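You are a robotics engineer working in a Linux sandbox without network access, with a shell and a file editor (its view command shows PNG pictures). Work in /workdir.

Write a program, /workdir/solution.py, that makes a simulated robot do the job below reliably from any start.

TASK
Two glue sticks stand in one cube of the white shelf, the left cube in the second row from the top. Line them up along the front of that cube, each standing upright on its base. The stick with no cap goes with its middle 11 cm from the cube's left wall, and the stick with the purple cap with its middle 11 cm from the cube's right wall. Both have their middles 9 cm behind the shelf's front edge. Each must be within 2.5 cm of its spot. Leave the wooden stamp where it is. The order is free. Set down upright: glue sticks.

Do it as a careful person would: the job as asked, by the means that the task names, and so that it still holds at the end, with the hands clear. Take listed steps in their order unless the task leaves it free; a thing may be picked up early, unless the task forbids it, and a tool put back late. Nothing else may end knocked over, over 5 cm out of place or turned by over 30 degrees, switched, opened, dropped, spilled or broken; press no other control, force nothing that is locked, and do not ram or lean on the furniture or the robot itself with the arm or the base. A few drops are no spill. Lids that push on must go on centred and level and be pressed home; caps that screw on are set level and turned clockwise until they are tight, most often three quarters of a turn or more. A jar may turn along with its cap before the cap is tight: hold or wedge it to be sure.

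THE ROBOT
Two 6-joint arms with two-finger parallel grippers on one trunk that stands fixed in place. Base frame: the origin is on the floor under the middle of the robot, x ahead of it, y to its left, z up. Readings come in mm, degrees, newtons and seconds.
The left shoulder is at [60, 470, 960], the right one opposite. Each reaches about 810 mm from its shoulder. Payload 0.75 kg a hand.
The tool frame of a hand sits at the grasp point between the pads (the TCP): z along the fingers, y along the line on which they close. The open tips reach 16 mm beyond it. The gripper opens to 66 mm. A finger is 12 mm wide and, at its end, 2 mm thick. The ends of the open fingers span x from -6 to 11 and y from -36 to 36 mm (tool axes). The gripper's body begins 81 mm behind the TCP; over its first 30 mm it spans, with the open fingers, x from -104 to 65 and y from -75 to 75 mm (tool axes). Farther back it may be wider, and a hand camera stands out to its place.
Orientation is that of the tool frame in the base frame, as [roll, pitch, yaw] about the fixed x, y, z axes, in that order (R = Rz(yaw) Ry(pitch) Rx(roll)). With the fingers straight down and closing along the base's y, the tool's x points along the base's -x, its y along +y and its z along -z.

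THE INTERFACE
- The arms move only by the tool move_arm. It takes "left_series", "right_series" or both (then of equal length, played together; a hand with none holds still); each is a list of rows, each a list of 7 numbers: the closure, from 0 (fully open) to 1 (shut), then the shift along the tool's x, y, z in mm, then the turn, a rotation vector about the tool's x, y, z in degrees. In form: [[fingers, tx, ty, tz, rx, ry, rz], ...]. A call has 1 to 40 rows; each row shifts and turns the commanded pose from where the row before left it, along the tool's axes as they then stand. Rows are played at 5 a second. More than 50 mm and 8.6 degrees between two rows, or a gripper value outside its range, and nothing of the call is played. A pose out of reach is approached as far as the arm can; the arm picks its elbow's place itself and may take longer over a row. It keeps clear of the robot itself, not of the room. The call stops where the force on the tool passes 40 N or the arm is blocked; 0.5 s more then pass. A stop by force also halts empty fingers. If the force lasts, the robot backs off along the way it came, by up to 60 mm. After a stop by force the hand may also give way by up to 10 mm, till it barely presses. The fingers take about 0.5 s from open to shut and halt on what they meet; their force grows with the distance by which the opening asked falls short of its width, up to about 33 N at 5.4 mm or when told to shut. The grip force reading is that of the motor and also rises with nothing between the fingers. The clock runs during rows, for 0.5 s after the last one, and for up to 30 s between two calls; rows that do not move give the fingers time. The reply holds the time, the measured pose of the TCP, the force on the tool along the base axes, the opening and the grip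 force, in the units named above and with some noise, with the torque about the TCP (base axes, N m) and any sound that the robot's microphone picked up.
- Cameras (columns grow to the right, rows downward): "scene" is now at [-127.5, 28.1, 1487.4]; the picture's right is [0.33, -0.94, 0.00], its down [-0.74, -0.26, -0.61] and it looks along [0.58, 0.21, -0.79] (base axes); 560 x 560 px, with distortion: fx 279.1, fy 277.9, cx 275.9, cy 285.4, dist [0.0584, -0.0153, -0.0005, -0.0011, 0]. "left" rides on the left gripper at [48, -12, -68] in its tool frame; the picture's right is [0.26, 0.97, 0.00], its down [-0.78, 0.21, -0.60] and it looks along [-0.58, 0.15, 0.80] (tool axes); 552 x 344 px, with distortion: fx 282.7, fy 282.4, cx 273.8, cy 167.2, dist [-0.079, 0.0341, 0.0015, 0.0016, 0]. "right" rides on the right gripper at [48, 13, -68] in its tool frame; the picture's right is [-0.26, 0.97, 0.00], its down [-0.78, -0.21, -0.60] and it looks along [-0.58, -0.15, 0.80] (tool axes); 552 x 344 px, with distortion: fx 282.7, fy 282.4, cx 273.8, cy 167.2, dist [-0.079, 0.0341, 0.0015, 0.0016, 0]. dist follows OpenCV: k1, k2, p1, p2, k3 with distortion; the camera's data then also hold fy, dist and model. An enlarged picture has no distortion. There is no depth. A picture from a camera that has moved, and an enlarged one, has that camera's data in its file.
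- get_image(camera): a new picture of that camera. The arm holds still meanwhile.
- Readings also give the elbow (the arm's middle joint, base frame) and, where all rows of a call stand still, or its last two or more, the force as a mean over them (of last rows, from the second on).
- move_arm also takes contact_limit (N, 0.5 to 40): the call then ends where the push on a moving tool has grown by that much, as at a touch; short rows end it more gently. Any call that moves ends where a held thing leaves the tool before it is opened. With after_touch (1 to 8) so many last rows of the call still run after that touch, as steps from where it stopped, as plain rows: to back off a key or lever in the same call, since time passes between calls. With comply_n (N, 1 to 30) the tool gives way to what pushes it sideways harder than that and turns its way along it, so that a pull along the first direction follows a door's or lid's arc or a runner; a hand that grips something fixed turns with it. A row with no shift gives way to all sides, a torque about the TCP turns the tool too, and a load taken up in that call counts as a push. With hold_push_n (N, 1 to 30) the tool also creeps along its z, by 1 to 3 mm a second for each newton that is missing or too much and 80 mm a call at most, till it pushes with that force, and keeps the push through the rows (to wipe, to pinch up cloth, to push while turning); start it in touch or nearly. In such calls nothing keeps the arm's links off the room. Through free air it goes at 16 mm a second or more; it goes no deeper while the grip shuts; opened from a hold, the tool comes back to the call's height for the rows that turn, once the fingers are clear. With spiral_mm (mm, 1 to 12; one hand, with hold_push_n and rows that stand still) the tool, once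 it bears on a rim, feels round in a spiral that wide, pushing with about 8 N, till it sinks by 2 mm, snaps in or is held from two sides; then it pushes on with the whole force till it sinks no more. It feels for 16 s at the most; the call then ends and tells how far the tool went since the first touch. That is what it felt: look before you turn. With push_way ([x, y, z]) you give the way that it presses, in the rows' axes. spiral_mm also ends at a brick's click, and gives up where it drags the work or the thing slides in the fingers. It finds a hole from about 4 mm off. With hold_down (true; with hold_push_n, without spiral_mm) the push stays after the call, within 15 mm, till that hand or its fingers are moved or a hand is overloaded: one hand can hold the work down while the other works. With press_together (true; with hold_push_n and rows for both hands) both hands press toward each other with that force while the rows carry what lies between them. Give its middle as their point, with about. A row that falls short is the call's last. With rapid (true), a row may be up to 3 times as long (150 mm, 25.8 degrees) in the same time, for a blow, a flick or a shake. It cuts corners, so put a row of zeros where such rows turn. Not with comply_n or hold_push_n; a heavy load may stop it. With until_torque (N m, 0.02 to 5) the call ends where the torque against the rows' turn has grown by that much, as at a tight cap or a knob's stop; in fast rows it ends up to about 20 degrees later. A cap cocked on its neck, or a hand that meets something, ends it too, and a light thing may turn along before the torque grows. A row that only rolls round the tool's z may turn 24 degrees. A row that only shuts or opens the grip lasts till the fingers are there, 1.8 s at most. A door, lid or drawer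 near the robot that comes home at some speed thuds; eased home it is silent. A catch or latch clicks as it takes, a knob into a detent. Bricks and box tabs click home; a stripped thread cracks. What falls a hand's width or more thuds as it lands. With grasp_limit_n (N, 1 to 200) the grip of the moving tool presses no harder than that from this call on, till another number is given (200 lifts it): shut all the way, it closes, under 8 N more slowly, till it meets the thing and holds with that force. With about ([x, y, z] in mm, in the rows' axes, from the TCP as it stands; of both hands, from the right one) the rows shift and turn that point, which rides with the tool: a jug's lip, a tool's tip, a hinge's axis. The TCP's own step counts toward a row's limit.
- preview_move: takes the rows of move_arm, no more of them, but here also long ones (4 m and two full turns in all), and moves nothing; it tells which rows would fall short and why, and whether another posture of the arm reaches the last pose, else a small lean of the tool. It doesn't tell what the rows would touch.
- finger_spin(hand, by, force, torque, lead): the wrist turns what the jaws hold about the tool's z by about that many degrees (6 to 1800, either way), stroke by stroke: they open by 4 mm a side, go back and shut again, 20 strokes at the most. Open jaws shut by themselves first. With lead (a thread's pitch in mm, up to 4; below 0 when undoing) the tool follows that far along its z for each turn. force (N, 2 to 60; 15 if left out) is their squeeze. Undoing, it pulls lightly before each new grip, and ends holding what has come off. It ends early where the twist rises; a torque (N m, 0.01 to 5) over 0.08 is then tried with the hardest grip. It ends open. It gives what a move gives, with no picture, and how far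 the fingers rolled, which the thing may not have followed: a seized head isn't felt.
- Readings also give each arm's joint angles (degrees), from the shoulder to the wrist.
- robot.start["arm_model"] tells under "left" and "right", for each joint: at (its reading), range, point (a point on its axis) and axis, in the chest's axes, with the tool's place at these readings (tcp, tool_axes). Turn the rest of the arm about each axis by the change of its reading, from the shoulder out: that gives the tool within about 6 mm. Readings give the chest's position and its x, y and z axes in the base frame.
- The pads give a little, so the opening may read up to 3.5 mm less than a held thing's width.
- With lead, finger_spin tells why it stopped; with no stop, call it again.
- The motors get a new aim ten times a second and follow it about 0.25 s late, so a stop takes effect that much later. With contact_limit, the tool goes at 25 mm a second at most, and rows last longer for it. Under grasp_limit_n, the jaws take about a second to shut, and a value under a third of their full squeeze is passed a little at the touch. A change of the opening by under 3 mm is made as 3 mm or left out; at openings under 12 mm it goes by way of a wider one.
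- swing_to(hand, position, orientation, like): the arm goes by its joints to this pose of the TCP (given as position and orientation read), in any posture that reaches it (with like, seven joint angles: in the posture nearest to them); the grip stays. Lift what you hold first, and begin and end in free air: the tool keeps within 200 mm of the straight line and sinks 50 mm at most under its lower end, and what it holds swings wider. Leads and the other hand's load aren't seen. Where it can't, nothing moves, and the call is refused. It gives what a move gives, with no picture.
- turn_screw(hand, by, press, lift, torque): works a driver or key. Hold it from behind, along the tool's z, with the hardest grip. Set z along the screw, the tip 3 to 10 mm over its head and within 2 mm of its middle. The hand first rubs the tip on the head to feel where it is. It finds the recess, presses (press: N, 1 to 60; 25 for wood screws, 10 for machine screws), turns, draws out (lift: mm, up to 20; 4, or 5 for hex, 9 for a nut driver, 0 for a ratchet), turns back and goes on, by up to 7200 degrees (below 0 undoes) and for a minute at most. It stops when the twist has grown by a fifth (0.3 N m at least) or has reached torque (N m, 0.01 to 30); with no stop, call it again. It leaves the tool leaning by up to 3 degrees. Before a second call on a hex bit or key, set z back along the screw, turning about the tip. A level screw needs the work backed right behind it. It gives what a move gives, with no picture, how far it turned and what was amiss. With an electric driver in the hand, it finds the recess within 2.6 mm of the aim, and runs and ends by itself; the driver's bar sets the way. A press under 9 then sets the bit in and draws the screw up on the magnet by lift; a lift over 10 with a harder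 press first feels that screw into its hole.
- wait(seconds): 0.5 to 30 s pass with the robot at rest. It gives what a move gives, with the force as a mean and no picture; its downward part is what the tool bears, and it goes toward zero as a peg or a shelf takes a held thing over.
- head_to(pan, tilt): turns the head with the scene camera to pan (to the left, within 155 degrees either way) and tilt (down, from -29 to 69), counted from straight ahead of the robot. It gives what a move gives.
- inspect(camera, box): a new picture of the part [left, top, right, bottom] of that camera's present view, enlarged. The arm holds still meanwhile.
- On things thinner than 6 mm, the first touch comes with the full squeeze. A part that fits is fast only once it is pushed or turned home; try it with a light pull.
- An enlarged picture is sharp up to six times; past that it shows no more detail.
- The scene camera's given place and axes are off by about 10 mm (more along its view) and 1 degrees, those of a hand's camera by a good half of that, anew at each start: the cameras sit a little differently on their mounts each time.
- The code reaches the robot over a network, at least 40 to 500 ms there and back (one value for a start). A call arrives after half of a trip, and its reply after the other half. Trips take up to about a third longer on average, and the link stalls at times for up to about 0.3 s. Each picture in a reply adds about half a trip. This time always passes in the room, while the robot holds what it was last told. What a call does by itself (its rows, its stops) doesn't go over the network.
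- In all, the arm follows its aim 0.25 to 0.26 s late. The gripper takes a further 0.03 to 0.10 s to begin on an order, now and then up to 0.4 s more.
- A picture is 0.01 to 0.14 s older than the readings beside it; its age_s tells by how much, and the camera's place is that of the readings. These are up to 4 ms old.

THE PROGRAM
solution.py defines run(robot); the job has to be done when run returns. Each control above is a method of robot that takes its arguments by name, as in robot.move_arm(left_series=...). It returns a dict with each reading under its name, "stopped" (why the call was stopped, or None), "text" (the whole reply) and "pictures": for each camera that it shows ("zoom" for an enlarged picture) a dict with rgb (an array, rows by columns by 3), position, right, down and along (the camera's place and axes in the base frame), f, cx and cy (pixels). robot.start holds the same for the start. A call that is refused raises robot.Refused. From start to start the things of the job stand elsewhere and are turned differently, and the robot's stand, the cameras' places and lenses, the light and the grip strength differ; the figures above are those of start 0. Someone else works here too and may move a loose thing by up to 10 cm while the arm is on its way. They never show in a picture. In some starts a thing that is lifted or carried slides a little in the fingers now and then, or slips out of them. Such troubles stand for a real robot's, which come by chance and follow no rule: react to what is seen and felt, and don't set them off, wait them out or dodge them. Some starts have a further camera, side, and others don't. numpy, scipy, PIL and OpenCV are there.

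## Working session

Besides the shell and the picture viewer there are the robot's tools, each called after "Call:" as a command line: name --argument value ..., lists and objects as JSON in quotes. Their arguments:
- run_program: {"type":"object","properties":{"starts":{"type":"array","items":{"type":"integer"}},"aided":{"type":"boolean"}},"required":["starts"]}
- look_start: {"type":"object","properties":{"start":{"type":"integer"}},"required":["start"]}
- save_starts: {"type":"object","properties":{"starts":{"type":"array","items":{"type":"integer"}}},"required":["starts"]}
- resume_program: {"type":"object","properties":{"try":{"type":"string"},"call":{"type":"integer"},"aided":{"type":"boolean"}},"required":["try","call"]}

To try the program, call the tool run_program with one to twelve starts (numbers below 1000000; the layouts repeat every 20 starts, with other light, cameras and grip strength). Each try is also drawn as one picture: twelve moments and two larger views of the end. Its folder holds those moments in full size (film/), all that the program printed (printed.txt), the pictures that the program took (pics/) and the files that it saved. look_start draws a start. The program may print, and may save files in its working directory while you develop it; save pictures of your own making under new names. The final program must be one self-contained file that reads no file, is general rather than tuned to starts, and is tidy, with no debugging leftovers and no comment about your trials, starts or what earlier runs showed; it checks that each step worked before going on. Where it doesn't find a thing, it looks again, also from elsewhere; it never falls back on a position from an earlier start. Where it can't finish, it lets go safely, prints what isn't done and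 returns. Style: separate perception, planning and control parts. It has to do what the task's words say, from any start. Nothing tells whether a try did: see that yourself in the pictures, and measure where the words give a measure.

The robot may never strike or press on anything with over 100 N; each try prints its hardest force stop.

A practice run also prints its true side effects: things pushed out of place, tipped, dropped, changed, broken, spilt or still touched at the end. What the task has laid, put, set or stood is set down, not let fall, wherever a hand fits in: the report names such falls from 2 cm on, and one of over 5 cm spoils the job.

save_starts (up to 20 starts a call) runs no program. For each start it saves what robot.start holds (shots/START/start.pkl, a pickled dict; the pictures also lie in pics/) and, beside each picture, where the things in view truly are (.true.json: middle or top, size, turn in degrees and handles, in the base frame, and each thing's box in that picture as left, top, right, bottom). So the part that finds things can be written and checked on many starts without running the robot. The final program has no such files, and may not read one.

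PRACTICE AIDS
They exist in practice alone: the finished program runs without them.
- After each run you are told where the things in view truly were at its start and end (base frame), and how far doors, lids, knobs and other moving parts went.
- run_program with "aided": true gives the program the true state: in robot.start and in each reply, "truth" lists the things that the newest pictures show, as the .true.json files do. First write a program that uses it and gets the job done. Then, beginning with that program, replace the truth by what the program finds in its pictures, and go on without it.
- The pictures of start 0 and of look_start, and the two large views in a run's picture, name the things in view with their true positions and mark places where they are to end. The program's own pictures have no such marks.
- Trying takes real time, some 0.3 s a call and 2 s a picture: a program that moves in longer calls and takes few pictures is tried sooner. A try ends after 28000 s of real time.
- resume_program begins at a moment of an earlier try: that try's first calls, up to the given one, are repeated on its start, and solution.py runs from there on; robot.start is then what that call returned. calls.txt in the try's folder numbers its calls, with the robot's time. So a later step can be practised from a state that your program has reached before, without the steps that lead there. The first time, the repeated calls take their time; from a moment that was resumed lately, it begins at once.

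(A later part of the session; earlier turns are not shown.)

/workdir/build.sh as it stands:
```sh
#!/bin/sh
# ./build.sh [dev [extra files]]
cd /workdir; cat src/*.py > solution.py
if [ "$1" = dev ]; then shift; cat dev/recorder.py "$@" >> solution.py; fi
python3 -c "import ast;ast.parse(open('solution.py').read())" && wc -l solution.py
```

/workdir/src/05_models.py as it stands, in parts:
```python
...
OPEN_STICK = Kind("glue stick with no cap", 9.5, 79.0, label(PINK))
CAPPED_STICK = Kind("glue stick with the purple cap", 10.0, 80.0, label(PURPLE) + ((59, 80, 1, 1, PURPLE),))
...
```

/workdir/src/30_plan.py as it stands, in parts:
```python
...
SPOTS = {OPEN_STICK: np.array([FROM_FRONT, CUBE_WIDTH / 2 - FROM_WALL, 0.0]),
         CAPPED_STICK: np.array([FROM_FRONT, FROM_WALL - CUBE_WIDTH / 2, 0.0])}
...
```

```bash
cd /workdir && cat src/20_things.py
```

```text
# ======================================================================================================================
# Perception: the sticks and the stamp
# ======================================================================================================================

def colour_mix(kind):
    """Light and shade tint white between warm and cold: this mix plays that down, as far as a kind allows."""
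    return np.array([[1.0, 0.35], [0.6, -0.6]]) * [1.0, 1.5 if kind is STAMP else 0.3]


def appearance(thing, eye, rays, blur):
    """How much of each ray a thing covers, and in what colour it shows there. The blur is in mm."""
    kind, offset = thing.kind, eye - thing.base
    level, slopes = offset @ thing.axis, rays @ thing.axis
    across, flat = offset - level * thing.axis, np.maximum(1 - slopes ** 2, 1e-6)
    nearest = -(rays @ across) / flat
    miss = np.sqrt(np.maximum(across @ across - nearest ** 2 * flat, 0))
    half = np.sqrt(np.maximum(kind.radius ** 2 - miss ** 2, 0) / flat)
    enters, leaves = level + (nearest - half) * slopes, level + (nearest + half) * slopes
    cover = (expit((kind.radius - miss) / blur) * expit(np.maximum(enters, leaves) / blur)
             * expit((kind.height - np.minimum(enters, leaves)) / blur))
    colour = np.zeros((len(rays), 2))
    for low, high, at_low, at_high, tint in kind.bands:
        share = np.interp(enters, (low, high), (at_low, at_high))
        if low > 0:
            share *= expit((enters - low) / blur)
        if high < kind.height:
            share *= expit((high - enters) / blur)
        colour += np.outer(cover * share, tint)
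    return cover, colour


class Patch:
    """The part of a view around a place, to compare things with."""

    def __init__(self, view, kind, middle, radius, samples):
        self.eye, self.mix = view.pose.p, colour_mix(kind)
        local = view.pose.inverse().place(middle)
        scale = view.f * length(local) / max(local[2], 30.0) ** 2
        step = max(1, round(2 * radius * scale / samples))
        span = np.arange(-radius * scale, radius * scale, step)
        pixels = np.rint(view.pixels(local) + grid(span, span))
        self.shown, self.rays = view.shows(pixels), view.rays(pixels)
        self.colour = interpolate(cv2.GaussianBlur(view.colour, (0, 0), 0.4 * step), pixels) @ self.mix
        self.blur = np.hypot(0.85, 0.25 * step) / scale

    def trim(self, thing, margin):
        """Keep only the rays that pass near a thing."""
        hull = Kind("", thing.kind.radius + margin, thing.kind.height + 2 * margin, ())
        near = appearance(Thing(hull, thing.base - margin * thing.axis, thing.axis), self.eye, self.rays, 1.0)[0] > 0.5
        self.shown, self.rays, self.colour = self.shown[near], self.rays[near], self.colour[near]
        return self

    def compare(self, thing):
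        """How like the thing the patch is (up to 1), the part of its colours that is in sight, and the misfits."""
        model = appearance(thing, self.eye, self.rays, self.blur)[1] @ self.mix
        in_sight = (model[self.shown] ** 2).sum() / ((model ** 2).sum() + 1e-9)
        model, seen = (part - part.sum(0) / max(len(part), 1) for part in (model[self.shown], self.colour[self.shown]))
        gain = np.clip((model * seen).sum() / ((model ** 2).sum() + 1e-9), 0.45, 2.0)
        misfits = (seen - gain * model).ravel()
        return 1 - (misfits @ misfits + 1e-9) / ((seen ** 2).sum() + 1e-9), in_sight, misfits


@dataclass
class Sighting:
    thing: Thing
    likeness: float
    in_sight: float

    @property
    def sure(self):
        return self.likeness > 0.58 and self.in_sight > (0.2 if self.thing.kind is STAMP else 0.5)

    @property
    def plausible(self):
        """Whether it is enough to confirm a thing that was expected there."""
        return self.likeness > 0.5 and self.in_sight > 0.05


def fit_thing(view, guess, degrees, mm):
    """The pose in which a thing best explains a view, given the doubts about a guess along each axis."""
    doubts = np.sqrt(np.diag(covariance(degrees, mm)))
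    free = np.diag(doubts)[doubts > 0]
    centred = guess.moved(Pose(-guess.middle, np.eye(3)))

    def posed(x):
        return centred.moved(Pose(guess.middle, np.eye(3)).nudged(x @ free))

    x = np.zeros(len(free))
    for margin, samples in ((20, 30), (8, 90)):
        patch = Patch(view, guess.kind, posed(x).middle, 45 + margin, samples).trim(posed(x), margin)
        x = least_squares(lambda x: np.append(patch.compare(posed(x))[2] / 0.4, x), x, max_nfev=15).x
    return Sighting(posed(x), *patch.compare(posed(x))[:2])


def blob_rays(view, kind):
    """The rays through the middles of the picture's blobs of a kind's own colour, the largest first."""
    colour, mix = np.array(kind.bands[0][-1]), colour_mix(kind)
    strength = view.colour @ (mix @ (colour @ mix)) / length(colour @ mix) ** 2
    mask = cv2.GaussianBlur(strength, (0, 0), 0.7) > (0.7 if kind is STAMP else 0.35)
    _, labels, stats, middles = cv2.connectedComponentsWithStats((mask & ~view.hidden).astype(np.uint8))
    for blob in 1 + np.argsort(-stats[1:, cv2.CC_STAT_AREA])[:30]:
        if stats[blob, cv2.CC_STAT_AREA] >= 5 and angle(view.colour[labels == blob].mean(0), colour) < 23:
            yield view.rays(middles[blob])


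def on_floor(point):
    return -15 < point[0] < CUBE_DEPTH + 5 and abs(point[1]) < CUBE_WIDTH / 2 + 8


def resting_guesses(kind, eye, ray):
    """The ways in which a thing may stand, or a stick lie, on the floor with one of its plain bands on a ray."""
    lying = [] if kind is STAMP else list(turn_about(UP, np.arange(0, 360, 10)) @ AHEAD)
    for (low, high, *covers, _), axis in product(kind.bands, [UP] + lying):
        end_shows = low == 0 if ray @ axis > 0 else high == kind.height
        offset = axis * (low + high) / 2 - (0 if end_shows else 0.8) * kind.radius * unit(ray - (ray @ axis) * axis)
        level = offset[2] + (0 if axis is UP else kind.radius)
        thing = Thing(kind, eye + ray * (level - eye[2]) / min(ray[2], -1e-3) - offset, axis)
        if min(covers) > 0 and on_floor(thing.middle):
            yield thing


def find_thing(view, kind):
    """The best sure sighting of a thing on the cube's floor, or None."""
    sightings = []
    for ray in blob_rays(view, kind):
        guesses = list(resting_guesses(kind, view.pose.p, ray))
        if guesses and len(sightings) < 16:
            patch = Patch(view, kind, np.mean([guess.middle for guess in guesses], 0), 90, 40)
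            guesses.sort(key=lambda guess: -patch.compare(guess)[0])
            sightings += [fit_thing(view, guess, 0 if guess.upright else 20 * UP, (10, 10, 0)) for guess in guesses[:4]]
    return max((sighting for sighting in sightings if sighting.sure and on_floor(sighting.thing.middle)),
               key=lambda sighting: sighting.likeness, default=None)


def find_things(view):
    """All things that a view surely shows, by their kinds."""
    found = {}
    for kind in KINDS:
        sighting = find_thing(view, kind)
        if sighting:
            found[kind] = sighting.thing
            view.hide_thing(sighting.thing)
    return found


def refind(view, thing):
    """A thing's pose as it shows from close by, starting from where it is believed to be."""
    return fit_thing(view, thing, 0 if thing.upright else 8 * UP, (8, 8, 4))


def first_moved(view, things):
    """A thing that a view shows to be no longer where it was, or None."""
    for thing in sorted(things, key=lambda thing: length(thing.middle - view.pose.p)):
        here = refind(view, thing)
        if here.likeness < 0.3 and (here.in_sight > 0.7 or find_thing(view, thing.kind)):
            return thing
        if here.sure and length(here.thing.middle - thing.middle) > 25:
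            return thing
        view.hide_thing(here.thing if here.sure else thing)
    return None


def find_in_hand(view, held):
    """How a stick sits between the pads now, given how it sat before. The view's pose is in the tool's frame."""
    sightings = [fit_thing(view, held.moved(Pose(-slide * held.axis, np.eye(3))), (4, 15, 4), (8, 1.5, 8))
                 for slide in (0, 10, 20)]
    sighting = max(sightings, key=lambda sighting: sighting.likeness + 0.2 * sighting.in_sight)
    if angle(sighting.thing.axis, held.axis) < 4:
        sighting = fit_thing(view, replace(sighting.thing, axis=held.axis), 0, (8, 1.5, 8))
    return sighting.thing if sighting.plausible else held
```

```bash
cd /workdir && cat src/30_plan.py
```

```text
# ======================================================================================================================
# Planning
# ======================================================================================================================

FROM_FRONT, FROM_WALL, TOLERANCE = 90.0, 110.0, 25.0
SPOTS = {OPEN_STICK: np.array([FROM_FRONT, CUBE_WIDTH / 2 - FROM_WALL, 0.0]),
         CAPPED_STICK: np.array([FROM_FRONT, FROM_WALL - CUBE_WIDTH / 2, 0.0])}
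LIFT, CLEAR_LEVEL = 20.0, 112.0
COST_OF_GIVING_UP = 6.0


@dataclass(frozen=True)
class Grip:
    """A way to hold a stick: the fingers dip by pitch towards its base and reach bite past its axis."""
    pitch: float
    roll: float
    bite: float
    opening: float

    @property
    def weakness(self):
        return np.exp(-self.bite / 2.6) + (abs(self.pitch) - 45) ** 2 / 2e4

    def holding(self, kind):
        """The held stick, in the tool's frame."""
        R = pointing(0, self.pitch, self.roll)
        reach = (corners(FINGER)[0] @ R[0]).max()
        level = np.interp(self.pitch, (25, 37), (43, 37))
        return Thing(kind, np.zeros(3), UP).moved(Pose(np.array([self.bite - reach, 0, level]), R).inverse())


STANDING_GRIPS = [Grip(pitch, 0, bite, opening) for pitch in (25, 31, 37, 45, 53, 61, 70)
                  for bite, opening in ((13, 50), (13, 36), (9, 36), (9, 29), (6, 36), (6, 29))]
LYING_GRIPS = [Grip(pitch, roll, 7, opening) for pitch in (-52, -45, -30, -15, 25, 31, 38, 45, 52)
               for roll in (0, 180) for opening in (36, 50, FULL_OPENING)]
# The closing fingers turn a lying stick into line, so they need not be quite square to it.
SKEWS = np.arange(-56, 57, 7)


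def shoulder_of(hand):
    return SHOULDER * [1, SIDES[hand], 1]


def other(hand):
    return "left" if hand == "right" else "right"


def rest_pose(hand, heading=30, pitch=55):
    """A hand's pose, in the base frame, over the robot's own table and looking towards the middle ahead."""
    return Pose(np.array([140.0, 270.0 * SIDES[hand], 990.0]), pointing(-heading * SIDES[hand], pitch))


def lookouts(hand):
    """Poses from which a hand's camera sees the cube's floor."""
    side = SIDES[hand]
    return [Pose(np.array([x, y * side, z], float), pointing(heading * side, pitch)) for x, y, z, heading, pitch in (
        (-150, 70, 217, -20, 62), (-130, -50, 217, 8, 62), (-110, 40, 200, -42, 58), (-110, 0, 200, 22, 58),
        (-40, 0, 160, -10, 52), (-110, 0, 160, -10, 76), (-30, 10, 150, -32, 50), (-20, -30, 150, 15, 50))]


def wireframe(solid, spacing):
    edges = [*zip(solid.reshape(-1, 3), np.roll(solid, 1, 1).reshape(-1, 3)),
             *zip(solid[:-1].reshape(-1, 3), solid[1:].reshape(-1, 3))]
    return np.unique(np.concatenate([np.linspace(a, b, int(length(b - a) // spacing) + 2) for a, b in edges]), axis=0)


GRIPPER_BODY = np.concatenate([wireframe(corners(part), 20) for part in (RAIL, BRACKET, HAND_CAMERA)])
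LINK_RADIUS = 38.0
IDLE_HAND = Kind("idle hand", 105.0, 220.0, ())


def corner_distance(a, b):
    """The signed distance to the quarter of a plane in which both coordinates are negative."""
    return np.sqrt(np.maximum(a, 0) ** 2 + np.maximum(b, 0) ** 2) + np.minimum(np.maximum(a, b), 0)


class Space:
    """The room that one arm has between the shelf, the robot's table, the other hand and some things."""

    def __init__(self, origin, hand, things):
        self.origin, self.hand, self.things = origin, hand, list(things)
        idle = rest_pose(other(hand)).shifted(-origin)
        self.idle_hand = Thing(IDLE_HAND, -20 * UP, -UP).moved(idle)

    def including(self, thing):
        return Space(self.origin, self.hand, self.things + [thing])

    def posture(self, tools):
        return Posture(shoulder_of(self.hand) - self.origin, tools)

    def distances(self, points):
        """The signed distances of points to each obstacle."""
        x, y, z = np.moveaxis(points, -1, 0)
        yield corner_distance(-x, np.minimum(CUBE_WIDTH / 2 - np.abs(y), CUBE_DEPTH - x))
        yield corner_distance(-x, np.minimum(z, CUBE_HEIGHT - z))
        yield corner_distance(x + (self.origin[0] - TABLE_EDGE), z + (self.origin[2] - TABLE_TOP))
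        for thing in self.things + [self.idle_hand]:
            offsets = points - thing.middle
            along = offsets @ thing.axis
            across = np.sqrt(np.maximum(length(offsets) ** 2 - along ** 2, 0))
            yield corner_distance(across - thing.kind.radius, np.abs(along) - thing.kind.height / 2)

    def risk(self, tools, opening, held=None, looseness=1.0):
        """A measure for each tool pose that is near 0 in the open and passes 1 at a touch or a joint limit."""
        local = np.concatenate([GRIPPER_BODY, *(wireframe(finger, 14) for finger in fingers(opening)),
                                *([held.hull] if held else [])])
        posture = self.posture(tools)
        joints = [tools.p - 135 * tools.R[..., 2], posture.wrist, posture.elbow, posture.shoulder]
        links = np.concatenate([np.linspace(a, b, count, axis=-2)
                                for a, b, count in zip(joints, joints[1:], (3, 12, 10))], -2)
        risk = np.exp(np.minimum(-posture.slack() / 3, 20))
        for points, radius, doubt in ((tools.place(local), 0, 1.5 + 0.025 * length(local)), (links, LINK_RADIUS, 5)):
            for distance in self.distances(points):
                risk += np.exp(np.minimum(((radius - distance) / (looseness * doubt)).max(-1), 20))
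        return risk


def route(space, start, end, opening, held=None):
    """Poses along a short, smooth way that keeps well clear of all obstacles, or None."""
    def way(change, bends, count):
        part = np.linspace(0, 1, count)
        return np.outer(part, change) + np.sin(np.pi * np.outer(part, [1, 2, 3])) @ bends

    def cost(changes):
        poses = start.nudged(changes)
        risks = space.risk(poses, opening, held, looseness=2.5)
        stretch = length(np.diff(changes, axis=-2) * [2, 2, 2, 1, 1, 3 if held else 1]).sum(-1)
        overhang = np.maximum(30 - poses.p[..., 0], 0).mean(-1) if held else 0
        return stretch / 3000 + overhang / 100 + 4 * np.log1p(risks ** 2).mean(-1) + 5 * space.posture(poses).flips()

    def bend(change, spread, tries, count):
        """Bend the straight way by the cross-entropy method."""
        dips = np.zeros((6, 3, 6))
        dips[:, 0, :3] = np.outer(np.arange(0, 48, 8), unit(np.cross(UP, start.R[:, 2] + end.R[:, 2])))
        best = mean = dips[cost(way(change, dips, count)).argmin()]
        spread = np.outer([1.0, 0.5, 0.25], spread)
        for _ in range(count * 2 // 3):
            if space.risk(start.nudged(way(change, best, 40)), opening, held, looseness=2.5).max() < 0.15:
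                break
            bends = np.concatenate([[best, mean], mean + spread * random.normal(size=(tries, 3, 6))])
            elite = bends[np.argsort(cost(way(change, bends, count)))[:7]]
            best, mean, spread = elite[0], elite.mean(0), 0.6 * spread + 0.4 * elite.std(0)
        return start.nudged(way(change, best, 100))

    random = np.random.default_rng(0)
    direct = start.change_to(end)
    other_way_round = direct - np.append(360 * unit(direct[:3]), np.zeros(3))
    slight, wide = [2, 2, 15, 40, 40, 10] if held else [6, 10, 15, 40, 40, 40], [30, 30, 30, 70, 70, 70]
    for search in ((direct, slight, 30, 22), (direct, wide, 60, 40), (other_way_round, wide, 60, 40)):
        poses = bend(*search)
        risks = space.risk(poses, opening, held)
        if risks.max() < max(0.8, 1.2 * risks[0], 1.2 * risks[-1]) and not space.posture(poses).flips():
            return poses
    return None


def standoff(tools, stick, part=1.0):
    """The poses from which the open fingers go straight round a stick, and to which they leave it."""
    ahead = tools.R[..., 2]
    return tools.shifted(part * (15 * UP - 45 * unit(ahead * [1, 1, 0]) if stick.upright else -50 * ahead))


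def docking(space, stick, held, opening, skews=(0,)):
    """The tool poses that hold a stick at its place, from all sides, and the risk of going in and out at each."""
    turns = turn_about(UP, np.arange(0, 360, 10) if stick.upright else np.array(skews))
    from_above = stick.frame @ Pose(np.zeros(3), turn_about(UP, 180)) @ held.frame.inverse()
    tools = Pose(stick.middle - turns @ stick.middle, turns) @ from_above
    reached = space.posture(tools).slack() > 0
    risks = np.full(len(reached), np.inf)
    risks[reached] = np.max([space.including(stick).risk(standoff(tools[reached], stick, part), opening)
                             for part in (0, 0.3, 0.6, 1)], 0)
    return tools, np.where(risks < 1, risks, np.inf)


def turning_cost(first, second):
    return 0.03 * (length(turn_of(first @ second.swapaxes(-1, -2))) / 90) ** 2


@dataclass
class Transfer:
    """How a hand takes a stick to a new place."""
    cost: float
    space: Space
    stick: Thing
    target: Thing
    held: Thing
    opening: float
    pick: Pose


def plan_transfer(space, stick, target, failed):
    """The least risky grip that serves both to take a stick and to leave it at the target, unlike those that failed."""
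    options = []
    for grip in STANDING_GRIPS if stick.upright else LYING_GRIPS:
        held = grip.holding(stick.kind)
        picks, pick_risks = docking(space, stick, held, grip.opening, SKEWS)
        if pick_risks.min() < 1:
            places, place_risks = docking(space, target, held, grip.opening)
            costs = (pick_risks + turning_cost(picks.R, lookouts(space.hand)[0].R)
                     + (place_risks + turning_cost(picks.R[:, None], places.R)).min(1)
                     + grip.weakness + 0.15 * (picks.R[..., 1] @ stick.axis) ** 2
                     + 0.15 * sum(np.exp(-extent(pick.change_to(picks)) / 100) for pick in failed) ** 2)
            options.append(Transfer(costs.min(), space, stick, target, held, grip.opening, picks[costs.argmin()]))
    return cheapest(options)


def cheapest(transfers):
    return min((transfer for transfer in transfers if transfer and transfer.cost < 1.6),
               key=lambda transfer: transfer.cost, default=None)


def plan_place(transfer, tool, held):
    """The tool pose at which to set down a stick, as it now sits in the hand."""
    places, risks = docking(transfer.space, transfer.target, held, transfer.opening)
    best = (risks + turning_cost(tool.R, places.R)).argmin()
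    return places[best] if risks[best] < 1 else None


def plan_put_down(tool, held):
    """The tool, turned just so far that the stick which it holds is upright or level."""
    axis = tool.R @ held.axis
    stable = UP if axis[2] > 0.6 else unit(axis * [1, 1, 0])
    return Pose(tool.p, turn_about(unit(np.cross(axis, stable)), angle(axis, stable)) @ tool.R)


def plan_hover(space, transfer):
    """A pose near a stick that shows it to the camera while the hand is still above all things, or None."""
    headings = np.arange(-60, 61, 10)
    places = transfer.stick.middle * [1, 1, 0] + turn_about(UP, headings) @ [-115, 0, CLEAR_LEVEL]
    tools = Pose(places, pointing(headings, 45))
    risks = space.risk(tools, FULL_OPENING, looseness=2.5)
    best = (risks + 10 * turning_cost(transfer.pick.R, tools.R)).argmin()
    return tools[best] if risks[best] < 0.6 else None


def plan_shift(space, tool, opening, shift):
    """The tool, shifted in a straight line by as much of a shift as is safe."""
    tools = tool.nudged(np.outer(np.linspace(0, 1, 12), [0, 0, 0, *shift]))
    risks = space.risk(tools, opening)
    return tools[np.cumprod(risks < risks[0] + 0.2).sum() - 1]


def free_spot(wanted, leeway, others, room):
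    """The place within some leeway of a wanted one that best leaves room to other things."""
    span = np.linspace(-leeway, leeway, 13)
    shifts = np.array([shift for shift in grid(span, span, 0) if length(shift) <= leeway])
    crowding = sum(np.maximum(room + thing.kind.radius - length((wanted + shifts - thing.middle)[:, :2]), 0)
                   for thing in others)
    return wanted + shifts[np.argmin(length(shifts) + 3 * crowding)]


def final_place(stick, others):
    """Where a stick is to stand: on its spot, or as near to it as the stamp allows."""
    stamps = [thing for thing in others if thing.kind is STAMP]
    return Thing(stick.kind, free_spot(SPOTS[stick.kind], 0.7 * TOLERANCE, stamps, 22), UP)


def is_placed(stick, things):
    return (stick.upright and length((stick.base - SPOTS[stick.kind])[:2]) < 0.85 * TOLERANCE
            and length((stick.base - final_place(stick, things).base)[:2]) < 0.5 * TOLERANCE)


def interim_places(stick, others):
    """Places in the open from which a stick can be taken afresh."""
    if stick.upright:
        return [Thing(stick.kind, free_spot(x * AHEAD, 70, others, 65), UP) for x in (170, 90)]
    middles = [free_spot(np.array([55, y, stick.kind.radius]), 15, others, 60) for y in (-25, 25)]
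    axes = turn_about(UP, np.array([70, -70, 90, -90])) @ AHEAD
    return [Thing(stick.kind, middle - axis * stick.kind.height / 2, axis) for middle, axis in product(middles, axes)]


def without(stick, things):
    return [thing for thing in things if thing.kind is not stick.kind]


def plan_next(origin, things, ready_hand, failed):
    """The first transfer of the easiest way to do the job, if need be by way of an interim place, or None."""
    def plan(stick, target, others):
        ready = plan_transfer(Space(origin, ready_hand, others), stick, target, failed)
        if ready and ready.cost < 0.1:
            return ready
        spare = plan_transfer(Space(origin, other(ready_hand), others), stick, target, failed)
        return cheapest([ready, spare and replace(spare, cost=spare.cost + 0.08)])

    def search(things, detour=False):
        """The cost of what is left of the job, and its first transfer."""
        sticks = [thing for thing in things if thing.kind in SPOTS]
        moves = [(stick, final_place(stick, things)) for stick in sticks if not is_placed(stick, things)]
        options = [(COST_OF_GIVING_UP * len(moves), None)]
        if detour:
            moves = [(stick, place) for stick in sticks for place in interim_places(stick, without(stick, things))]
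        for stick, target in moves:
            transfer = plan(stick, target, without(stick, things))
            if transfer:
                options.append((transfer.cost + search(without(stick, things) + [target])[0], transfer))
        return min(options, key=itemgetter(0))

    best = search(things)
    if best[0] >= COST_OF_GIVING_UP:
        best = min(best, search(things, detour=True), key=itemgetter(0))
    return best[1]
```

```bash
cd /workdir && cat src/40_control.py
```

```text
# ======================================================================================================================
# Control
# ======================================================================================================================

GRIP_FORCE = 15.0
BRISK, GENTLE = 24.0, 10.0
FRICTION_LAG = np.array([1.0, 0.42, 0.2])


class Setback(Exception):
    """A step did not work."""


class Arm:
    """One arm with its gripper and camera.

    Each move starts from the readings, which makes up for sag. The commands for shoulder, elbow and wrist lead the
    wanted motion by up to FRICTION_LAG, which makes up for friction.
    """

    def __init__(self, robot, hand):
        self.robot, self.hand = robot, hand
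        self.reading = tool_reading(robot.start, hand)
        self.nominal_mount = self.reading.inverse() @ View(robot.start["pictures"][hand]).pose
        self.opening = self.width = FULL_OPENING
        self.lead = np.zeros(3)
        self.eye = None

    @property
    def tool(self):
        return self.eye.tool(self.reading)

    @property
    def holding(self):
        return self.opening == 0 and 11 < self.width < 23

    def play(self, steps):
        rows = [[1 - self.opening / FULL_OPENING, *map(float, step)] for step in steps]
        try:
            reply = self.robot.move_arm(**{self.hand + "_series": rows}, grasp_limit_n=GRIP_FORCE)
        except self.robot.Refused as refusal:
            raise Setback(f"a move was refused ({refusal})") from refusal
        self.reading, self.width = tool_reading(reply, self.hand), reply[self.hand + "_width"]
        if reply["stopped"]:
            raise Setback(f"the {self.hand} arm was stopped ({reply['stopped']})")

    def open_to(self, opening):
        if opening != self.opening:
            self.opening = opening
            self.play(np.zeros((3, 6)))

    def ease_up(self, mm):
        """Take back a downward push."""
        self.play([[*(mm * UP @ self.reading.R), 0, 0, 0]])

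    def pass_through(self, readings, pace):
        """Move through poses given as readings, by about pace mm in a row at most."""
        poses = [self.reading]
        for reading in readings:
            start, change = poses[-1], poses[-1].change_to(reading)
            count = int(extent(change) // pace) + 1
            poses += [start.nudged(change * part / count) for part in range(1, count + 1)]
        postures = [Posture(shoulder_of(self.hand), pose) for pose in poses]
        commands, lead = [self.reading], self.lead
        for before, after in zip(postures, postures[1:]):
            lead = np.clip(lead + 4 * (after.bends - before.bends), -FRICTION_LAG, FRICTION_LAG)
            shoulder, elbow, wrist = lead - self.lead
            commands.append(after.with_offsets(np.array([0, shoulder, elbow, 0, wrist, 0])))
        steps = [a.inverse() @ b for a, b in zip(commands, commands[1:])]
        for first in range(0, len(steps), 40):
            self.play([[*step.p, *turn_of(step.R)] for step in steps[first:first + 40]])
        miss = postures[-1].bends - Posture(shoulder_of(self.hand), self.reading).bends
        lead = lead + np.copysign(miss, postures[-1].bends - postures[-2].bends)
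        self.lead = np.clip(lead, -FRICTION_LAG, FRICTION_LAG)

    def move(self, tool, pace=GENTLE):
        self.pass_through([self.eye.reading_for(tool)], pace)

    def follow(self, poses, pace):
        """Move along a route, a few rows at a time."""
        progress = np.cumsum(extent(poses[:-1].change_to(poses[1:])))
        count = int(progress[-1] // (0.75 * pace)) + 1
        marks = 1 + np.searchsorted(progress, np.linspace(0, progress[-1], count + 1)[1:])
        for stretch in np.array_split(marks, count // 6 + 1):
            self.pass_through([self.eye.reading_for(poses[mark]) for mark in stretch], pace)

    def settle(self, tool, within):
        """Bring the tool to a pose, and check that it got there."""
        for _ in range(5):
            change = self.tool.change_to(tool)
            if length(change[3:]) < within and length(change[:3]) < 2:
                return
            self.move(tool)
        if length(self.tool.p - tool.p) > within + 5:
            raise Setback(f"the {self.hand} hand did not get to where it should")

    def take_picture(self):
        view = View(self.robot.get_image(camera=self.hand)["pictures"][self.hand])
        self.reading = view.pose @ self.nominal_mount.inverse()
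        return view

    def look_at_shelf(self):
        """A view whose pose is fitted to the shelf, or None if it does not show the shelf."""
        view = self.take_picture()
        return view if self.eye.learn(view, self.reading) > LEAST_SUPPORT else None

    def look_closely(self):
        """A view whose pose agrees with that of the tool."""
        view = self.take_picture()
        view.pose = self.eye.camera(self.reading)
        view.hide_fingers(self.eye.mount, self.width)
        return view

    def look_at_fingers(self):
        """A view whose pose is given in the tool's frame."""
        view = self.take_picture()
        view.pose = self.tool.inverse() @ self.eye.camera(self.reading)
        return view


class Job:
    """Looks, plans one transfer, carries it out and looks again, until both sticks are seen on their spots."""

    def __init__(self, robot):
        self.robot = robot
        self.arms = {hand: Arm(robot, hand) for hand in SIDES}
        self.arm = self.origin = self.held = None
        self.things, self.failed_picks = {}, []

    def do(self):
        self.draw_back()
        self.locate_cube()
        for _ in range(14):
            try:
                self.let_go()
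                self.survey()
                transfer = plan_next(self.origin, list(self.things.values()), self.arm.hand, self.failed_picks)
                if transfer is None:
                    return
                if transfer.space.hand == self.arm.hand:
                    self.carry_out(transfer)
                else:
                    self.rest()
                    self.arm = self.arms[transfer.space.hand]
            except Setback as setback:
                print(f"Looking again: {setback}.")

    def shortcomings(self):
        for kind in SPOTS:
            if kind not in self.things:
                yield f"the {kind.name} was not found"
            elif not is_placed(self.things[kind], self.things.values()):
                yield f"the {kind.name} does not stand on its spot"

    def draw_back(self):
        """Bring both hands straight back from whatever is ahead, and then to rest."""
        for arm in self.arms.values():
            x, _, z = arm.reading.p
            back = arm.reading.shifted(AHEAD * min(TABLE_EDGE - x, 0))
            arm.pass_through([back, back.shifted(UP * max(SHOULDER[2] - z, 0))], BRISK)
        for arm in sorted(self.arms.values(), key=lambda arm: -arm.reading.p[1] * SIDES[arm.hand]):
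            arm.pass_through([Pose(rest_pose(arm.hand).p, arm.reading.R), rest_pose(arm.hand)], BRISK)

    def locate_cube(self):
        """Find the cube with all cameras, turning the hands to look elsewhere if need be."""
        fixed = [View(picture) for name, picture in self.robot.start["pictures"].items() if name not in SIDES]
        for gaze in ((), (5, 60), (55, 60), (30, 75)):
            for hand, arm in self.arms.items():
                arm.pass_through([rest_pose(hand, *gaze)], BRISK)
            self.origin, support = find_cube(fixed + [arm.take_picture() for arm in self.arms.values()])
            if support > 6 * LEAST_SUPPORT:
                for hand, arm in self.arms.items():
                    arm.eye = HandEye(shoulder_of(hand), self.origin, arm.nominal_mount)
                    arm.pass_through([rest_pose(hand)], BRISK)
                self.arm = self.arms["left" if self.origin[1] > 0 else "right"]
                return
        raise Setback("the shelf is not in sight")

    def space(self):
        return Space(self.origin, self.arm.hand, self.things.values())

    def travel(self, tool, pace=BRISK):
        """Take the empty hand to a pose."""
        poses = route(self.space(), self.arm.tool, tool, self.arm.opening)
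        if poses is None:
            raise Setback("the hand has no clear way")
        self.arm.follow(poses, pace)

    def shift(self, by):
        self.arm.settle(plan_shift(self.space(), self.arm.tool, self.arm.opening, by), 12)

    def rise(self):
        self.shift(UP * max(CLEAR_LEVEL - self.arm.tool.p[2], 0))

    def rest(self):
        self.rise()
        self.travel(lookouts(self.arm.hand)[0])
        self.travel(self.arm.eye.tool(rest_pose(self.arm.hand)))

    def survey(self):
        """Find the sticks and the stamp afresh, from as many lookouts as that takes."""
        self.rise()
        found = {}
        for lookout in lookouts(self.arm.hand):
            if len(found) == len(KINDS) and len(self.arm.eye.views) > 1:
                break
            if self.space().risk(lookout, FULL_OPENING) < 0.2:
                self.travel(lookout)
                self.arm.open_to(FULL_OPENING)
                view = self.arm.look_at_shelf()
                found.update(find_things(view) if view else {})
                self.things.update(found)
        self.things = {kind: thing for kind, thing in self.things.items() if kind in found or kind is STAMP}

    def carry_out(self, transfer):
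        try:
            self.approach(transfer)
            self.take(transfer)
            self.carry(transfer)
        except Setback:
            self.failed_picks.append(transfer.pick)
            raise
        self.held = None
        self.things[transfer.stick.kind] = transfer.target
        self.arm.open_to(transfer.opening)
        for part in (0.4, 0.6):
            self.arm.settle(standoff(self.arm.tool, transfer.target, part), 8)

    def approach(self, transfer):
        """Go to the standoff before a stick, checking on the way that nothing has been moved."""
        hover = plan_hover(self.space(), transfer)
        if hover:
            self.travel(hover)
            self.check_unmoved(self.arm.look_closely(), self.things.values())
        self.arm.open_to(transfer.opening)
        self.travel(standoff(transfer.pick, transfer.stick), (BRISK + GENTLE) / 2)

    @staticmethod
    def check_unmoved(view, things):
        moved = first_moved(view, things)
        if moved:
            raise Setback(f"the {moved.kind.name} is not where it was")

    def aim(self, transfer, stick):
        """Look at the stick from close by. Returns it as seen, and the pose of the grip on it there."""
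        view = self.arm.look_closely()
        sighting = refind(view, stick)
        shift = sighting.thing.middle - transfer.stick.middle
        if not sighting.plausible or length(shift) > 15 or angle(sighting.thing.axis, transfer.stick.axis) > 12:
            raise Setback(f"the {stick.kind.name} is not where it was")
        view.hide_thing(sighting.thing)
        self.check_unmoved(view, transfer.space.things)
        return sighting.thing, transfer.pick.shifted(shift)

    def take(self, transfer):
        """Put the open fingers round the stick, centre them on it by sight and close them."""
        stick, pick = self.aim(transfer, transfer.stick)
        for part, within in ((0.8, 3), (0.5, 3), (0.25, 3), (0, 2)):
            self.arm.settle(standoff(pick, stick, part), within)
        stick, pick = self.aim(transfer, stick)
        self.arm.settle(pick, 2)
        self.held = transfer.held
        del self.things[stick.kind]
        self.arm.open_to(0)

    def check_hold(self):
        """Make sure that the stick is in the fingers, and see how it sits there. Returns the stick as it now is."""
        if not self.arm.holding:
            raise Setback("the stick is not in the fingers")
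        self.held = find_in_hand(self.arm.look_at_fingers(), self.held)
        return self.held.moved(self.arm.tool)

    def carry(self, transfer):
        """Take the stick low over the floor to its target and lower it; again, if it has turned in the fingers."""
        def sits_right(stick):
            return angle(stick.axis, transfer.target.axis) < 5.5

        for _ in range(4):
            self.arm.settle(self.arm.tool.shifted((LIFT - self.gap()) * UP), 5)
            self.check_hold()
            place = plan_place(transfer, self.arm.tool, self.held)
            poses = place and route(transfer.space, self.arm.tool, place.shifted(LIFT * UP), self.arm.width, self.held)
            if poses is None:
                raise Setback("the stick has no clear way")
            self.arm.follow(poses, GENTLE)
            if sits_right(self.check_hold()):
                self.lower(place.shifted(transfer.target.middle - self.held.moved(place).middle))
                if sits_right(self.check_hold()):
                    return
        raise Setback("the stick keeps turning in the fingers")

    def gap(self):
        """How high the held stick is over the floor."""
        return self.held.moved(self.arm.tool).hull[:, 2].min()

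    def lower(self, over):
        """Lower the stick in small steps, straight over a pose, until the floor holds the hand back."""
        push = 0.0
        for _ in range(40):
            gap, level = self.gap(), self.arm.tool.p[2]
            if push > (3.5 if gap < 5 else 12) or gap < -9:
                self.arm.ease_up(push)
                return
            step = np.clip((gap - 5) / 2, 2.5, 6)
            self.arm.move(over.shifted((level - step - over.p[2]) * UP))
            sunk = level - self.arm.tool.p[2]
            push = push + step - max(sunk, 0) if sunk < step / 3 else 0.0
        raise Setback("the stick did not get down to the floor")

    def let_go(self):
        """Open the fingers and back out after a setback; a stick that they still hold is first set down."""
        if self.held is None:
            return
        with suppress(Setback):
            if self.arm.holding:
                self.lower(plan_put_down(self.arm.tool, self.held))
        kind, below = self.held.kind, self.arm.tool.p * [1, 1, 0]
        self.held = None
        self.arm.open_to(36)
        self.shift(-55 * self.arm.tool.R[:, 2])
        self.things[kind] = Thing(kind, below, UP)


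def run(robot):
    job = Job(robot)
    try:
        job.do()
        job.let_go()
        job.rest()
    except (Setback, robot.Refused) as trouble:
        print(f"Stopping: {trouble}.")
    shortcomings = list(job.shortcomings())
    print(f"Not done: {'; '.join(shortcomings)}." if shortcomings else "Both glue sticks stand on their spots.")
```

```bash
cd /workdir && cat dev/recorder.py && cat dev/f_misc.py && cat dev/f_drop.py && cat /tmp/o.py; cat dev/summ.py; ls runs | tail -8; awk 'length>120' src/*.py | wc -l
```

```text
# ---- development recorder (not part of the final program) ----
import pickle as _pickle, time as _time, traceback as _tb
np.set_printoptions(precision=1, suppress=True, linewidth=200)
_LOG = []
def _log(*a): _LOG.append(' '.join(str(x) for x in a))
def _ang(R):
    z = R[:, 2]; return 'h%.0f p%.0f' % (np.degrees(np.arctan2(z[1], z[0])), np.degrees(np.arcsin(-z[2])))
def _fmt(x):
    if isinstance(x, Thing): return f"{ {OPEN_STICK:'open',CAPPED_STICK:'capped',STAMP:'stamp'}[x.kind]}{x.base}" + ('' if x.axis[2] > .99999 else f"ax{np.round(x.axis*100)}")
    if isinstance(x, Sighting): return f"{_fmt(x.thing)} L{x.likeness:.2f} v{x.in_sight:.1f}"
    if isinstance(x, Pose): return f"{x.p}{_ang(x.R)}" if x.p.ndim == 1 else f"path mid {_fmt(x[50])}"
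    if isinstance(x, Transfer): return f"{x.space.hand} {_fmt(x.stick)}->{_fmt(x.target)} cost {x.cost:.2f} open {x.opening} pick {_fmt(x.pick)} held {_fmt(x.held)}"
    if isinstance(x, dict): return ' '.join(map(_fmt, x.values()))
    if isinstance(x, float): return '%.1f' % x
    if isinstance(x, tuple): return ' '.join(map(_fmt, x))
    return str(x)
def _trace(owner, name, extra=None):
    f = owner[name] if isinstance(owner, dict) else getattr(owner, name)
    def g(*a, **k):
        t = _time.process_time()
        try: r = f(*a, **k)
        except Exception as e:
            _log(f'#{len(_Rec.calls)}', name, 'RAISED', repr(e)); raise
        _log(f'#{len(_Rec.calls)}', name, '' if r is None else _fmt(r), extra(*a) if extra else '', '(%.1fs)' % (_time.process_time() - t))
        return r
    if isinstance(owner, dict): owner[name] = g
    else: setattr(owner, name, g)
for _n in ('find_cube', 'find_things', 'plan_next', 'plan_place', 'find_in_hand', 'refind', 'plan_hover'): _trace(globals(), _n)
_trace(globals(), 'route')
_trace(HandEye, 'learn', lambda s, *a: f"{s.state} m{s.mount.p - s.nominal_mount.p}")
_trace(Arm, 'settle', lambda s, t, w: f"err {t.change_to(s.tool)}")
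for _n in ('aim', 'check_hold', 'lower', 'take', 'approach', 'carry', 'survey', 'rest'):
    if hasattr(Job, _n): _trace(Job, _n, lambda s, *a: f"tool {_fmt(s.arm.tool)} gap {s.gap() if s.held else 0:.1f} w{s.arm.width}")
_trace(Arm, 'pass_through', lambda s, r, p: f"err {r[-1].change_to(s.reading)}")
class _Rec:
    calls = []
    def __init__(s, robot): s.robot = robot; s.start = robot.start; s.Refused = robot.Refused
    def __getattr__(s, name):
        def g(**k):
            r = getattr(s.robot, name)(**k); s.calls.append((name, k, r)); return r
        return g
_run = run
def run(robot):
    try: _run(_Rec(robot))
    except Exception: print(_tb.format_exc()[-700:])
    print('calls', len(_Rec.calls), 'cpu %.0f' % _time.process_time())
    open('log.txt', 'w').write('\n'.join(_LOG) + '\n')
    _pickle.dump(dict(start=robot.start, calls=_Rec.calls), open('rec.pkl', 'wb'))

# ---- faults: stale sightings (as if moved after the look), and a stop while carrying ----
_survey, _follow2, _n = Job.survey, Arm.follow, dict(survey=0, carry=0)
def _stale(s):
    _survey(s); _n['survey'] += 1
    rnd = np.random.default_rng(int(abs(s.robot.start['right_position'][1] * 10)) + _n['survey'])
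    if _n['survey'] in (1, 4):
        for k in SPOTS:
            t = s.things[k]
            while not is_placed(t, s.things.values()):
                b = t.base + turn_about(UP, rnd.uniform(0, 360)) @ AHEAD * rnd.uniform(20, 100)
                if abs(b[1]) < 120 and 20 < b[0] < 240 and all(length(b - u.base) > 45 for u in s.things.values() if u is not t):
                    s.things[k] = Thing(k, b, UP); break
def _stop(s, poses, pace):
    if s.holding:
        _n['carry'] += 1
        if _n['carry'] == 1:
            _follow2(s, poses[:40], pace); raise Setback('(injected) stop')
    _follow2(s, poses, pace)
Job.survey, Arm.follow = _stale, _stop

# ---- fault: the stick falls out of the fingers during the first carries ----
_follow = Arm.follow; _state = dict(n=0)
def _faulty(s, poses, pace):
    if s.holding:
        _state['n'] += 1
        rnd = np.random.default_rng(int(abs(s.robot.start['left_ft_force'][0] * 100 + s.robot.start['right_position'][1] * 10)) + _state['n'])
        if _state['n'] in _WHEN:
            _follow(s, poses[:int(rnd.integers(20, 90))], pace)
            if _TILT:
                axis = turn_about(UP, rnd.choice(_DIRS)) @ LEFT
                s.move(Pose(s.tool.p, turn_about(axis, _TILT) @ s.tool.R))
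            step = list(s.tool.R.T @ unit(poses[-1].p - poses[0].p) * 5)
            s.robot.move_arm(**{s.hand + '_series': [[1, *step, 0, 0, 0], [0.2, *step, 0, 0, 0], [0.2, *step, 0, 0, 0]] + [[0.2, 0, 0, 0, 0, 0, 0]] * 3})
            back = list(s.tool.R.T @ (standoff(s.tool, Thing(STAMP, np.zeros(3), UP)).p - s.tool.p) / 3)
            s.robot.move_arm(**{s.hand + '_series': [[0.2, *back, 0, 0, 0]] * 3})
            s.play(np.zeros((5, 6)))
            raise Setback('(injected) the thing left the tool')
    _follow(s, poses, pace)
Arm.follow = _faulty
_WHEN = (1,); _TILT = 22; _DIRS=[125,-125]
import sys,re,glob,pickle,numpy as np
for d in sorted(sum((glob.glob('/workdir/runs/'+a+'*') for a in sys.argv[1:]),[])):
    out=[]; worst=0; last=None
    for l in open(d+'/log.txt'):
        l=re.sub(r'\s+',' ',re.sub(r'\(\d+\.\ds\)','',l)).strip(); w=l.split(' ')
        nums=lambda s:[float(x) for x in re.findall(r'-?\d+\.?\d*',s)]
        if 'RAISED' in l:
            if l.split('RAISED')[1]!=last: out.append('\n   !! '+l[:150])
            last=l.split('RAISED')[1]; continue
        last=None
        if w[1]=='find_cube': out.append('cube %.0f %.0f s%.0f'%tuple(np.array(nums(l))[[1,2,4]]))
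        if w[1]=='learn': out.append('L%.0f'%float(w[2]))
        if w[1]=='find_things': out[-1]+=''.join(k[0] for k in('open','capped','stamp') if k in l)+('(LYING)' if 'ax' in l else '')
        if w[1]=='plan_next' and len(w)>2:
            m=re.search(r'(\w)\w+ (\w)\w+\[(.*?)\].*->\w+\[(.*?)\].*cost (\S+) open (\S+) pick \[(.*?)\](\S+ \S+) held \w+\[(.*?)\]ax\[(.*?)\]',l)
            pick=np.array(nums(m[7])); held=np.array(nums(m[9])); ax=np.array(nums(m[10]))/100
            out.append(('\n  a%.0f'%np.degrees(np.arctan2(*nums(re.search(r'ax\[(.*?)\]',l)[1])[1::-1])) if 'ax' in l.split('->')[0] else '\n')+'  %s %s %s(%.0f,%.0f)>(%.0f,%.0f) c%s o%s %s'%(w[0],m[1],m[2],*nums(m[3])[:2],*nums(m[4])[:2],m[5],m[6],m[8]))
        if w[1]=='aim': out.append('aim%s'%np.round(np.array(nums(re.search(r'\] \[(.*?)\]h',l)[1]))-pick).astype(int))
        if w[1]=='find_in_hand':
            n=nums(l); a=np.array(n[4:7])/100; e=np.array(n[1:4])+37*a-held-37*ax; f=np.cross([0,1,0],ax)
            out.append('ih(%.0f %.1f %.0f t%.0f)'%(-e@f,e[1],e@ax,np.degrees(np.arcsin(np.clip(np.cross(ax,a)[1],-1,1)))))
        if w[1]=='take': out.append(w[-1])
        if w[1]=='check_hold': out[-1]+='g%.0f'%float(w[-2])
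        if w[1]=='plan_hover' and len(w)==2: out.append('nohover')
        if w[1]=='pass_through' and int(w[0][1:])>8:
            e=np.linalg.norm(nums(l)[4:7])
            if e>9: out.append('e%.0f'%e)
    print(d.split('/')[-1],' '.join(out))
015_start65
015_start67
016_start60
016_start62
016_start65
017_start61
017_start72
017_start73
0
```

```bash
cd /workdir && cat > dev/f_swap.py <<'EOF'

# ---- test: once both sticks are placed, swap the goals, so that each spot is blocked by the other stick ----
_plan_next, _sw = plan_next, dict(n=0)
def plan_next(*a):
    r = _plan_next(*a)
    if r is None and _sw['n'] == 0:
        _sw['n'] = 1
        SPOTS[OPEN_STICK], SPOTS[CAPPED_STICK] = SPOTS[CAPPED_STICK], SPOTS[OPEN_STICK]
        r = _plan_next(*a)
    return r
EOF
./build.sh dev dev/f_swap.py; cp -r src keep/src_v4
```

```text
1342 solution.py
```

Call:
run_program --starts '[60,64]' --aided true

```text
start 60: the program ran to its end; ended at 451 s after 299 calls; force stops 0; side effects: none; picture: runs/018_start60/film.png
truly, at the start (base frame, mm): glue stick middle [556.0, 104.0, 784.0], turned -10.0 degrees; second left craft shelf cube top [539.0, 128.0, 743.0], turned -90.0 degrees; glue stick middle [583.0, 27.0, 784.0], turned -90.0 degrees; tall glass middle [467.0, 192.0, 1170.0], turned -84.0 degrees; glue middle [556.0, 104.0, 811.0], slid to 8.0 (shut 0.0, open 20.0); glue stick knob middle [556.0, 104.0, 747.0], turned to 720.0 degrees (shut 0.0, open 1800.0); construction paper middle [475.0, -235.0, 744.0], its own corners [[414.0, -112.0, 744.0], [385.0, -340.0, 744.0], [536.0, -358.0, 744.0], [564.0, -130.0, 744.0]], 100% lying open; construction paper middle [468.0, -230.0, 744.0], its own corners [[390.0, -117.0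, 744.0], [394.0, -346.0, 744.0], [546.0, -343.0, 744.0], [542.0, -114.0, 744.0]], 100% lying open; construction paper middle [461.0, -225.0, 743.0], its own corners [[393.0, -105.0, 743.0], [377.0, -334.0, 743.0], [529.0, -344.0, 743.0], [545.0, -116.0, 743.0]], 100% lying open; construction paper middle [454.0, -220.0, 743.0], its own corners [[372.0, -110.0, 743.0], [384.0, -338.0, 743.0], [536.0, -331.0, 743.0], [524.0, -102.0, 743.0]], 100% lying open; glue cap middle [583.0, 27.0, 813.0], turned -90.0 degrees; food box middle [439.0, -227.0, 1126.0], turned -90.0 degrees; art brush middle [475.0, 173.0, 1222.0], turned -67.0 degrees; art brush middle [480.0, 207.0, 1220.0], turned 11.0 degrees; art brush middle [485.0, 180.0, 1222.0], turned -35.0 degrees; art brush middle [489.0, 197.0, 1222.0], turned 13.0 degrees
truly, at the end (base frame, mm): glue stick middle [439.0, 67.0, 784.0], turned -90.0 degrees; second left craft shelf cube top [539.0, 128.0, 743.0], turned -90.0 degrees; glue stick middle [455.0, 47.0, 784.0], turned -74.0 degrees; food box middle [439.0, -227.0, 1126.0], turned -90.0 degrees; lid middle [439.0, -227.0, 1155.0], turned -90.0 degrees; tall glass middle [467.0, 192.0, 1170.0], turned -84.0 degrees; glue middle [439.0, 67.0, 811.0], slid to 8.0 (shut 0.0, open 20.0); construction paper middle [454.0, -220.0, 743.0], its own corners [[372.0, -110.0, 743.0], [384.0, -338.0, 743.0], [536.0, -331.0, 743.0], [524.0, -102.0, 743.0]], 100% lying open; construction paper middle [461.0, -225.0, 743.0], its own corners [[393.0, -105.0, 743.0], [377.0, -334.0, 743.0], [529.0, -344.0, 743.0], [545.0, -116.0, 743.0]], 100% lying open; art brush middle [480.0, 207.0, 1220.0], turned 11.0 degrees; glue cap middle [455.0, 47.0, 813.0], turned -74.0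 degrees; construction paper middle [468.0, -230.0, 744.0], its own corners [[390.0, -117.0, 744.0], [394.0, -346.0, 744.0], [546.0, -343.0, 744.0], [542.0, -114.0, 744.0]], 100% lying open; art brush middle [475.0, 173.0, 1222.0], turned -67.0 degrees; construction paper middle [475.0, -235.0, 744.0], its own corners [[414.0, -112.0, 744.0], [385.0, -340.0, 744.0], [536.0, -358.0, 744.0], [564.0, -130.0, 744.0]], 100% lying open; art brush middle [489.0, 197.0, 1222.0], turned 13.0 degrees; art brush middle [485.0, 180.0, 1222.0], turned -35.0 degrees
truly, parts that move: glue slides from 0 (shut) to 20 (open) mm: 8 at the start, 8 to 8 on the way, 8 at the end; glue stick knob turns from 0 (shut) to 1800 (open) degrees: 720 at the start, 720 to 720.4 on the way, 720.4 at the end; glue stick knob turns from 0 (shut) to 1800 (open) degrees: 720 at the start, 720 to 720 on the way, 720 at the end; glue stick knob turns from 0 (shut) to 1800 (open) degrees: -0 at the start, -0 to -0 on the way, -0 at the end; glue stick knob turns from 0 (shut) to 1800 (open) degrees: 720 at the start, 720 to 720 on the way, 720 at the end; glue stick knob turns from 0 (shut) to 1800 (open) degrees: 720 at the start, 720 to 720 on the way, 720 at the end; glue stick knob turns from 0 (shut) to 1800 (open) degrees: 720 at the start, 720 to 720 on the way, 720 at the end; glue stick knob turns from 0 (shut) to 1800 (open) degrees: 720 at the start, 720 to 720 on the way, 720 at the end
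Looking again: the stick has no clear way.
Looking again: the stick has no clear way.
Looking again: the stick has no clear way.
Looking again: the stick has no clear way.
Not done: the glue stick with the purple cap does not stand on its spot.
calls 299 cpu 89

start 64: the program ran to its end; ended at 354 s after 224 calls; force stops 0; side effects: glue stick tipped; picture: runs/018_start64/film.png
truly, at the start (base frame, mm): glue stick middle [487.0, 123.0, 784.0], turned 142.0 degrees; second left craft shelf cube top [489.0, -23.0, 743.0], turned -90.0 degrees; glue stick middle [489.0, -164.0, 784.0], turned -90.0 degrees; tall glass middle [417.0, 42.0, 1170.0], turned -84.0 degrees; food box middle [389.0, -378.0, 1126.0], turned -90.0 degrees; art brush middle [425.0, 22.0, 1222.0], turned -67.0 degrees; lid middle [389.0, -378.0, 1155.0], turned -90.0 degrees; glue cap middle [489.0, -164.0, 813.0], turned -90.0 degrees; art brush middle [439.0, 47.0, 1222.0], turned 13.0 degrees; art brush middle [430.0, 57.0, 1220.0], turned 11.0 degrees; glue middle [487.0, 123.0, 811.0], slid to 8.0 (shut 0.0, open 20.0); glue stick knob middle [489.0, -164.0, 747.0], turned to -0.0 degrees (shut 0.0, open 1800.0); glue stick knob middle [487.0, 123.0, 747.0], turned to 720.0 degrees (shut 0.0, open 1800.0); ball of yarn middle [546.0, -377.0, 1135.0], turned -89.0 degrees; construction paper middle [404.0, -370.0, 743.0], its own corners [[322.0, -260.0, 743.0], [334.0, -488.0, 743.0], [486.0, -481.0, 743.0], [474.0, -252.0, 743.0]], 100% lying open; construction paper middle [411.0, -375.0, 743.0], its own corners [[343.0, -255.0, 743.0], [327.0, -484.0, 743.0], [479.0, -495.0, 743.0], [495.0, -266.0, 743.0]], 100% lying open
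truly, at the end (base frame, mm): glue stick middle [404.0, 98.0, 753.0], turned 167.0 degrees; second left craft shelf cube top [489.0, -23.0, 743.0], turned -90.0 degrees; glue stick middle [387.0, 36.0, 784.0], turned -52.0 degrees; food box middle [389.0, -378.0, 1126.0], turned -90.0 degrees; lid middle [389.0, -378.0, 1155.0], turned -90.0 degrees; construction paper middle [404.0, -370.0, 743.0], its own corners [[322.0, -260.0, 743.0], [334.0, -488.0, 743.0], [486.0, -481.0, 743.0], [474.0, -252.0, 743.0]], 100% lying open; construction paper middle [411.0, -375.0, 743.0], its own corners [[343.0, -255.0, 743.0], [327.0, -484.0, 743.0], [479.0, -495.0, 743.0], [495.0, -266.0, 743.0]], 100% lying open; glue cap middle [387.0, 36.0, 813.0], turned -52.0 degrees; construction paper middle [418.0, -380.0, 744.0], its own corners [[340.0, -267.0, 744.0], [344.0, -496.0, 744.0], [496.0, -493.0, 744.0], [492.0, -264.0, 744.0]], 100% lying open; glue middle [410.0, 124.0, 753.0], slid to 8.0 (shut 0.0, open 20.0); construction paper middle [425.0, -385.0, 744.0], its own corners [[364.0, -262.0, 744.0], [335.0, -490.0, 744.0], [486.0, -508.0, 744.0], [514.0, -280.0, 744.0]], 100% lying open; tall glass middle [417.0, 42.0, 1170.0], turned -84.0 degrees; glue stick knob middle [395.0, 62.0, 753.0], turned to 719.6 degrees (shut 0.0, open 1800.0); glue stick knob middle [387.0, 36.0, 747.0], turned to 0.0 degrees (shut 0.0, open 1800.0); art brush middle [430.0, 57.0, 1220.0], turned 11.0 degrees; ball of yarn middle [546.0, -377.0, 1135.0], turned -89.0 degrees
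truly, parts that move: glue slides from 0 (shut) to 20 (open) mm: 8 at the start, 8 to 8 on the way, 8 at the end; glue stick knob turns from 0 (shut) to 1800 (open) degrees: -0 at the start, -0 to -0 on the way, -0 at the end; glue stick knob turns from 0 (shut) to 1800 (open) degrees: 720 at the start, 720 to 720 on the way, 720 at the end; glue stick knob turns from 0 (shut) to 1800 (open) degrees: -0 at the start, -0 to 720 on the way, 719.6 at the end; glue stick knob turns from 0 (shut) to 1800 (open) degrees: -0 at the start, -0 to -0 on the way, -0 at the end; glue stick knob turns from 0 (shut) to 1800 (open) degrees: -0 at the start, -0 to -0 on the way, -0 at the end; glue stick knob turns from 0 (shut) to 1800 (open) degrees: -0 at the start, -0 to -0 on the way, -0 at the end; glue stick knob turns from 0 (shut) to 1800 (open) degrees: -0 at the start, -0 to -0 on the way, -0 at the end
Looking again: the stick has no clear way.
Looking again: the stick has no clear way.
Not done: the glue stick with no cap does not stand on its spot.
calls 224 cpu 66
```

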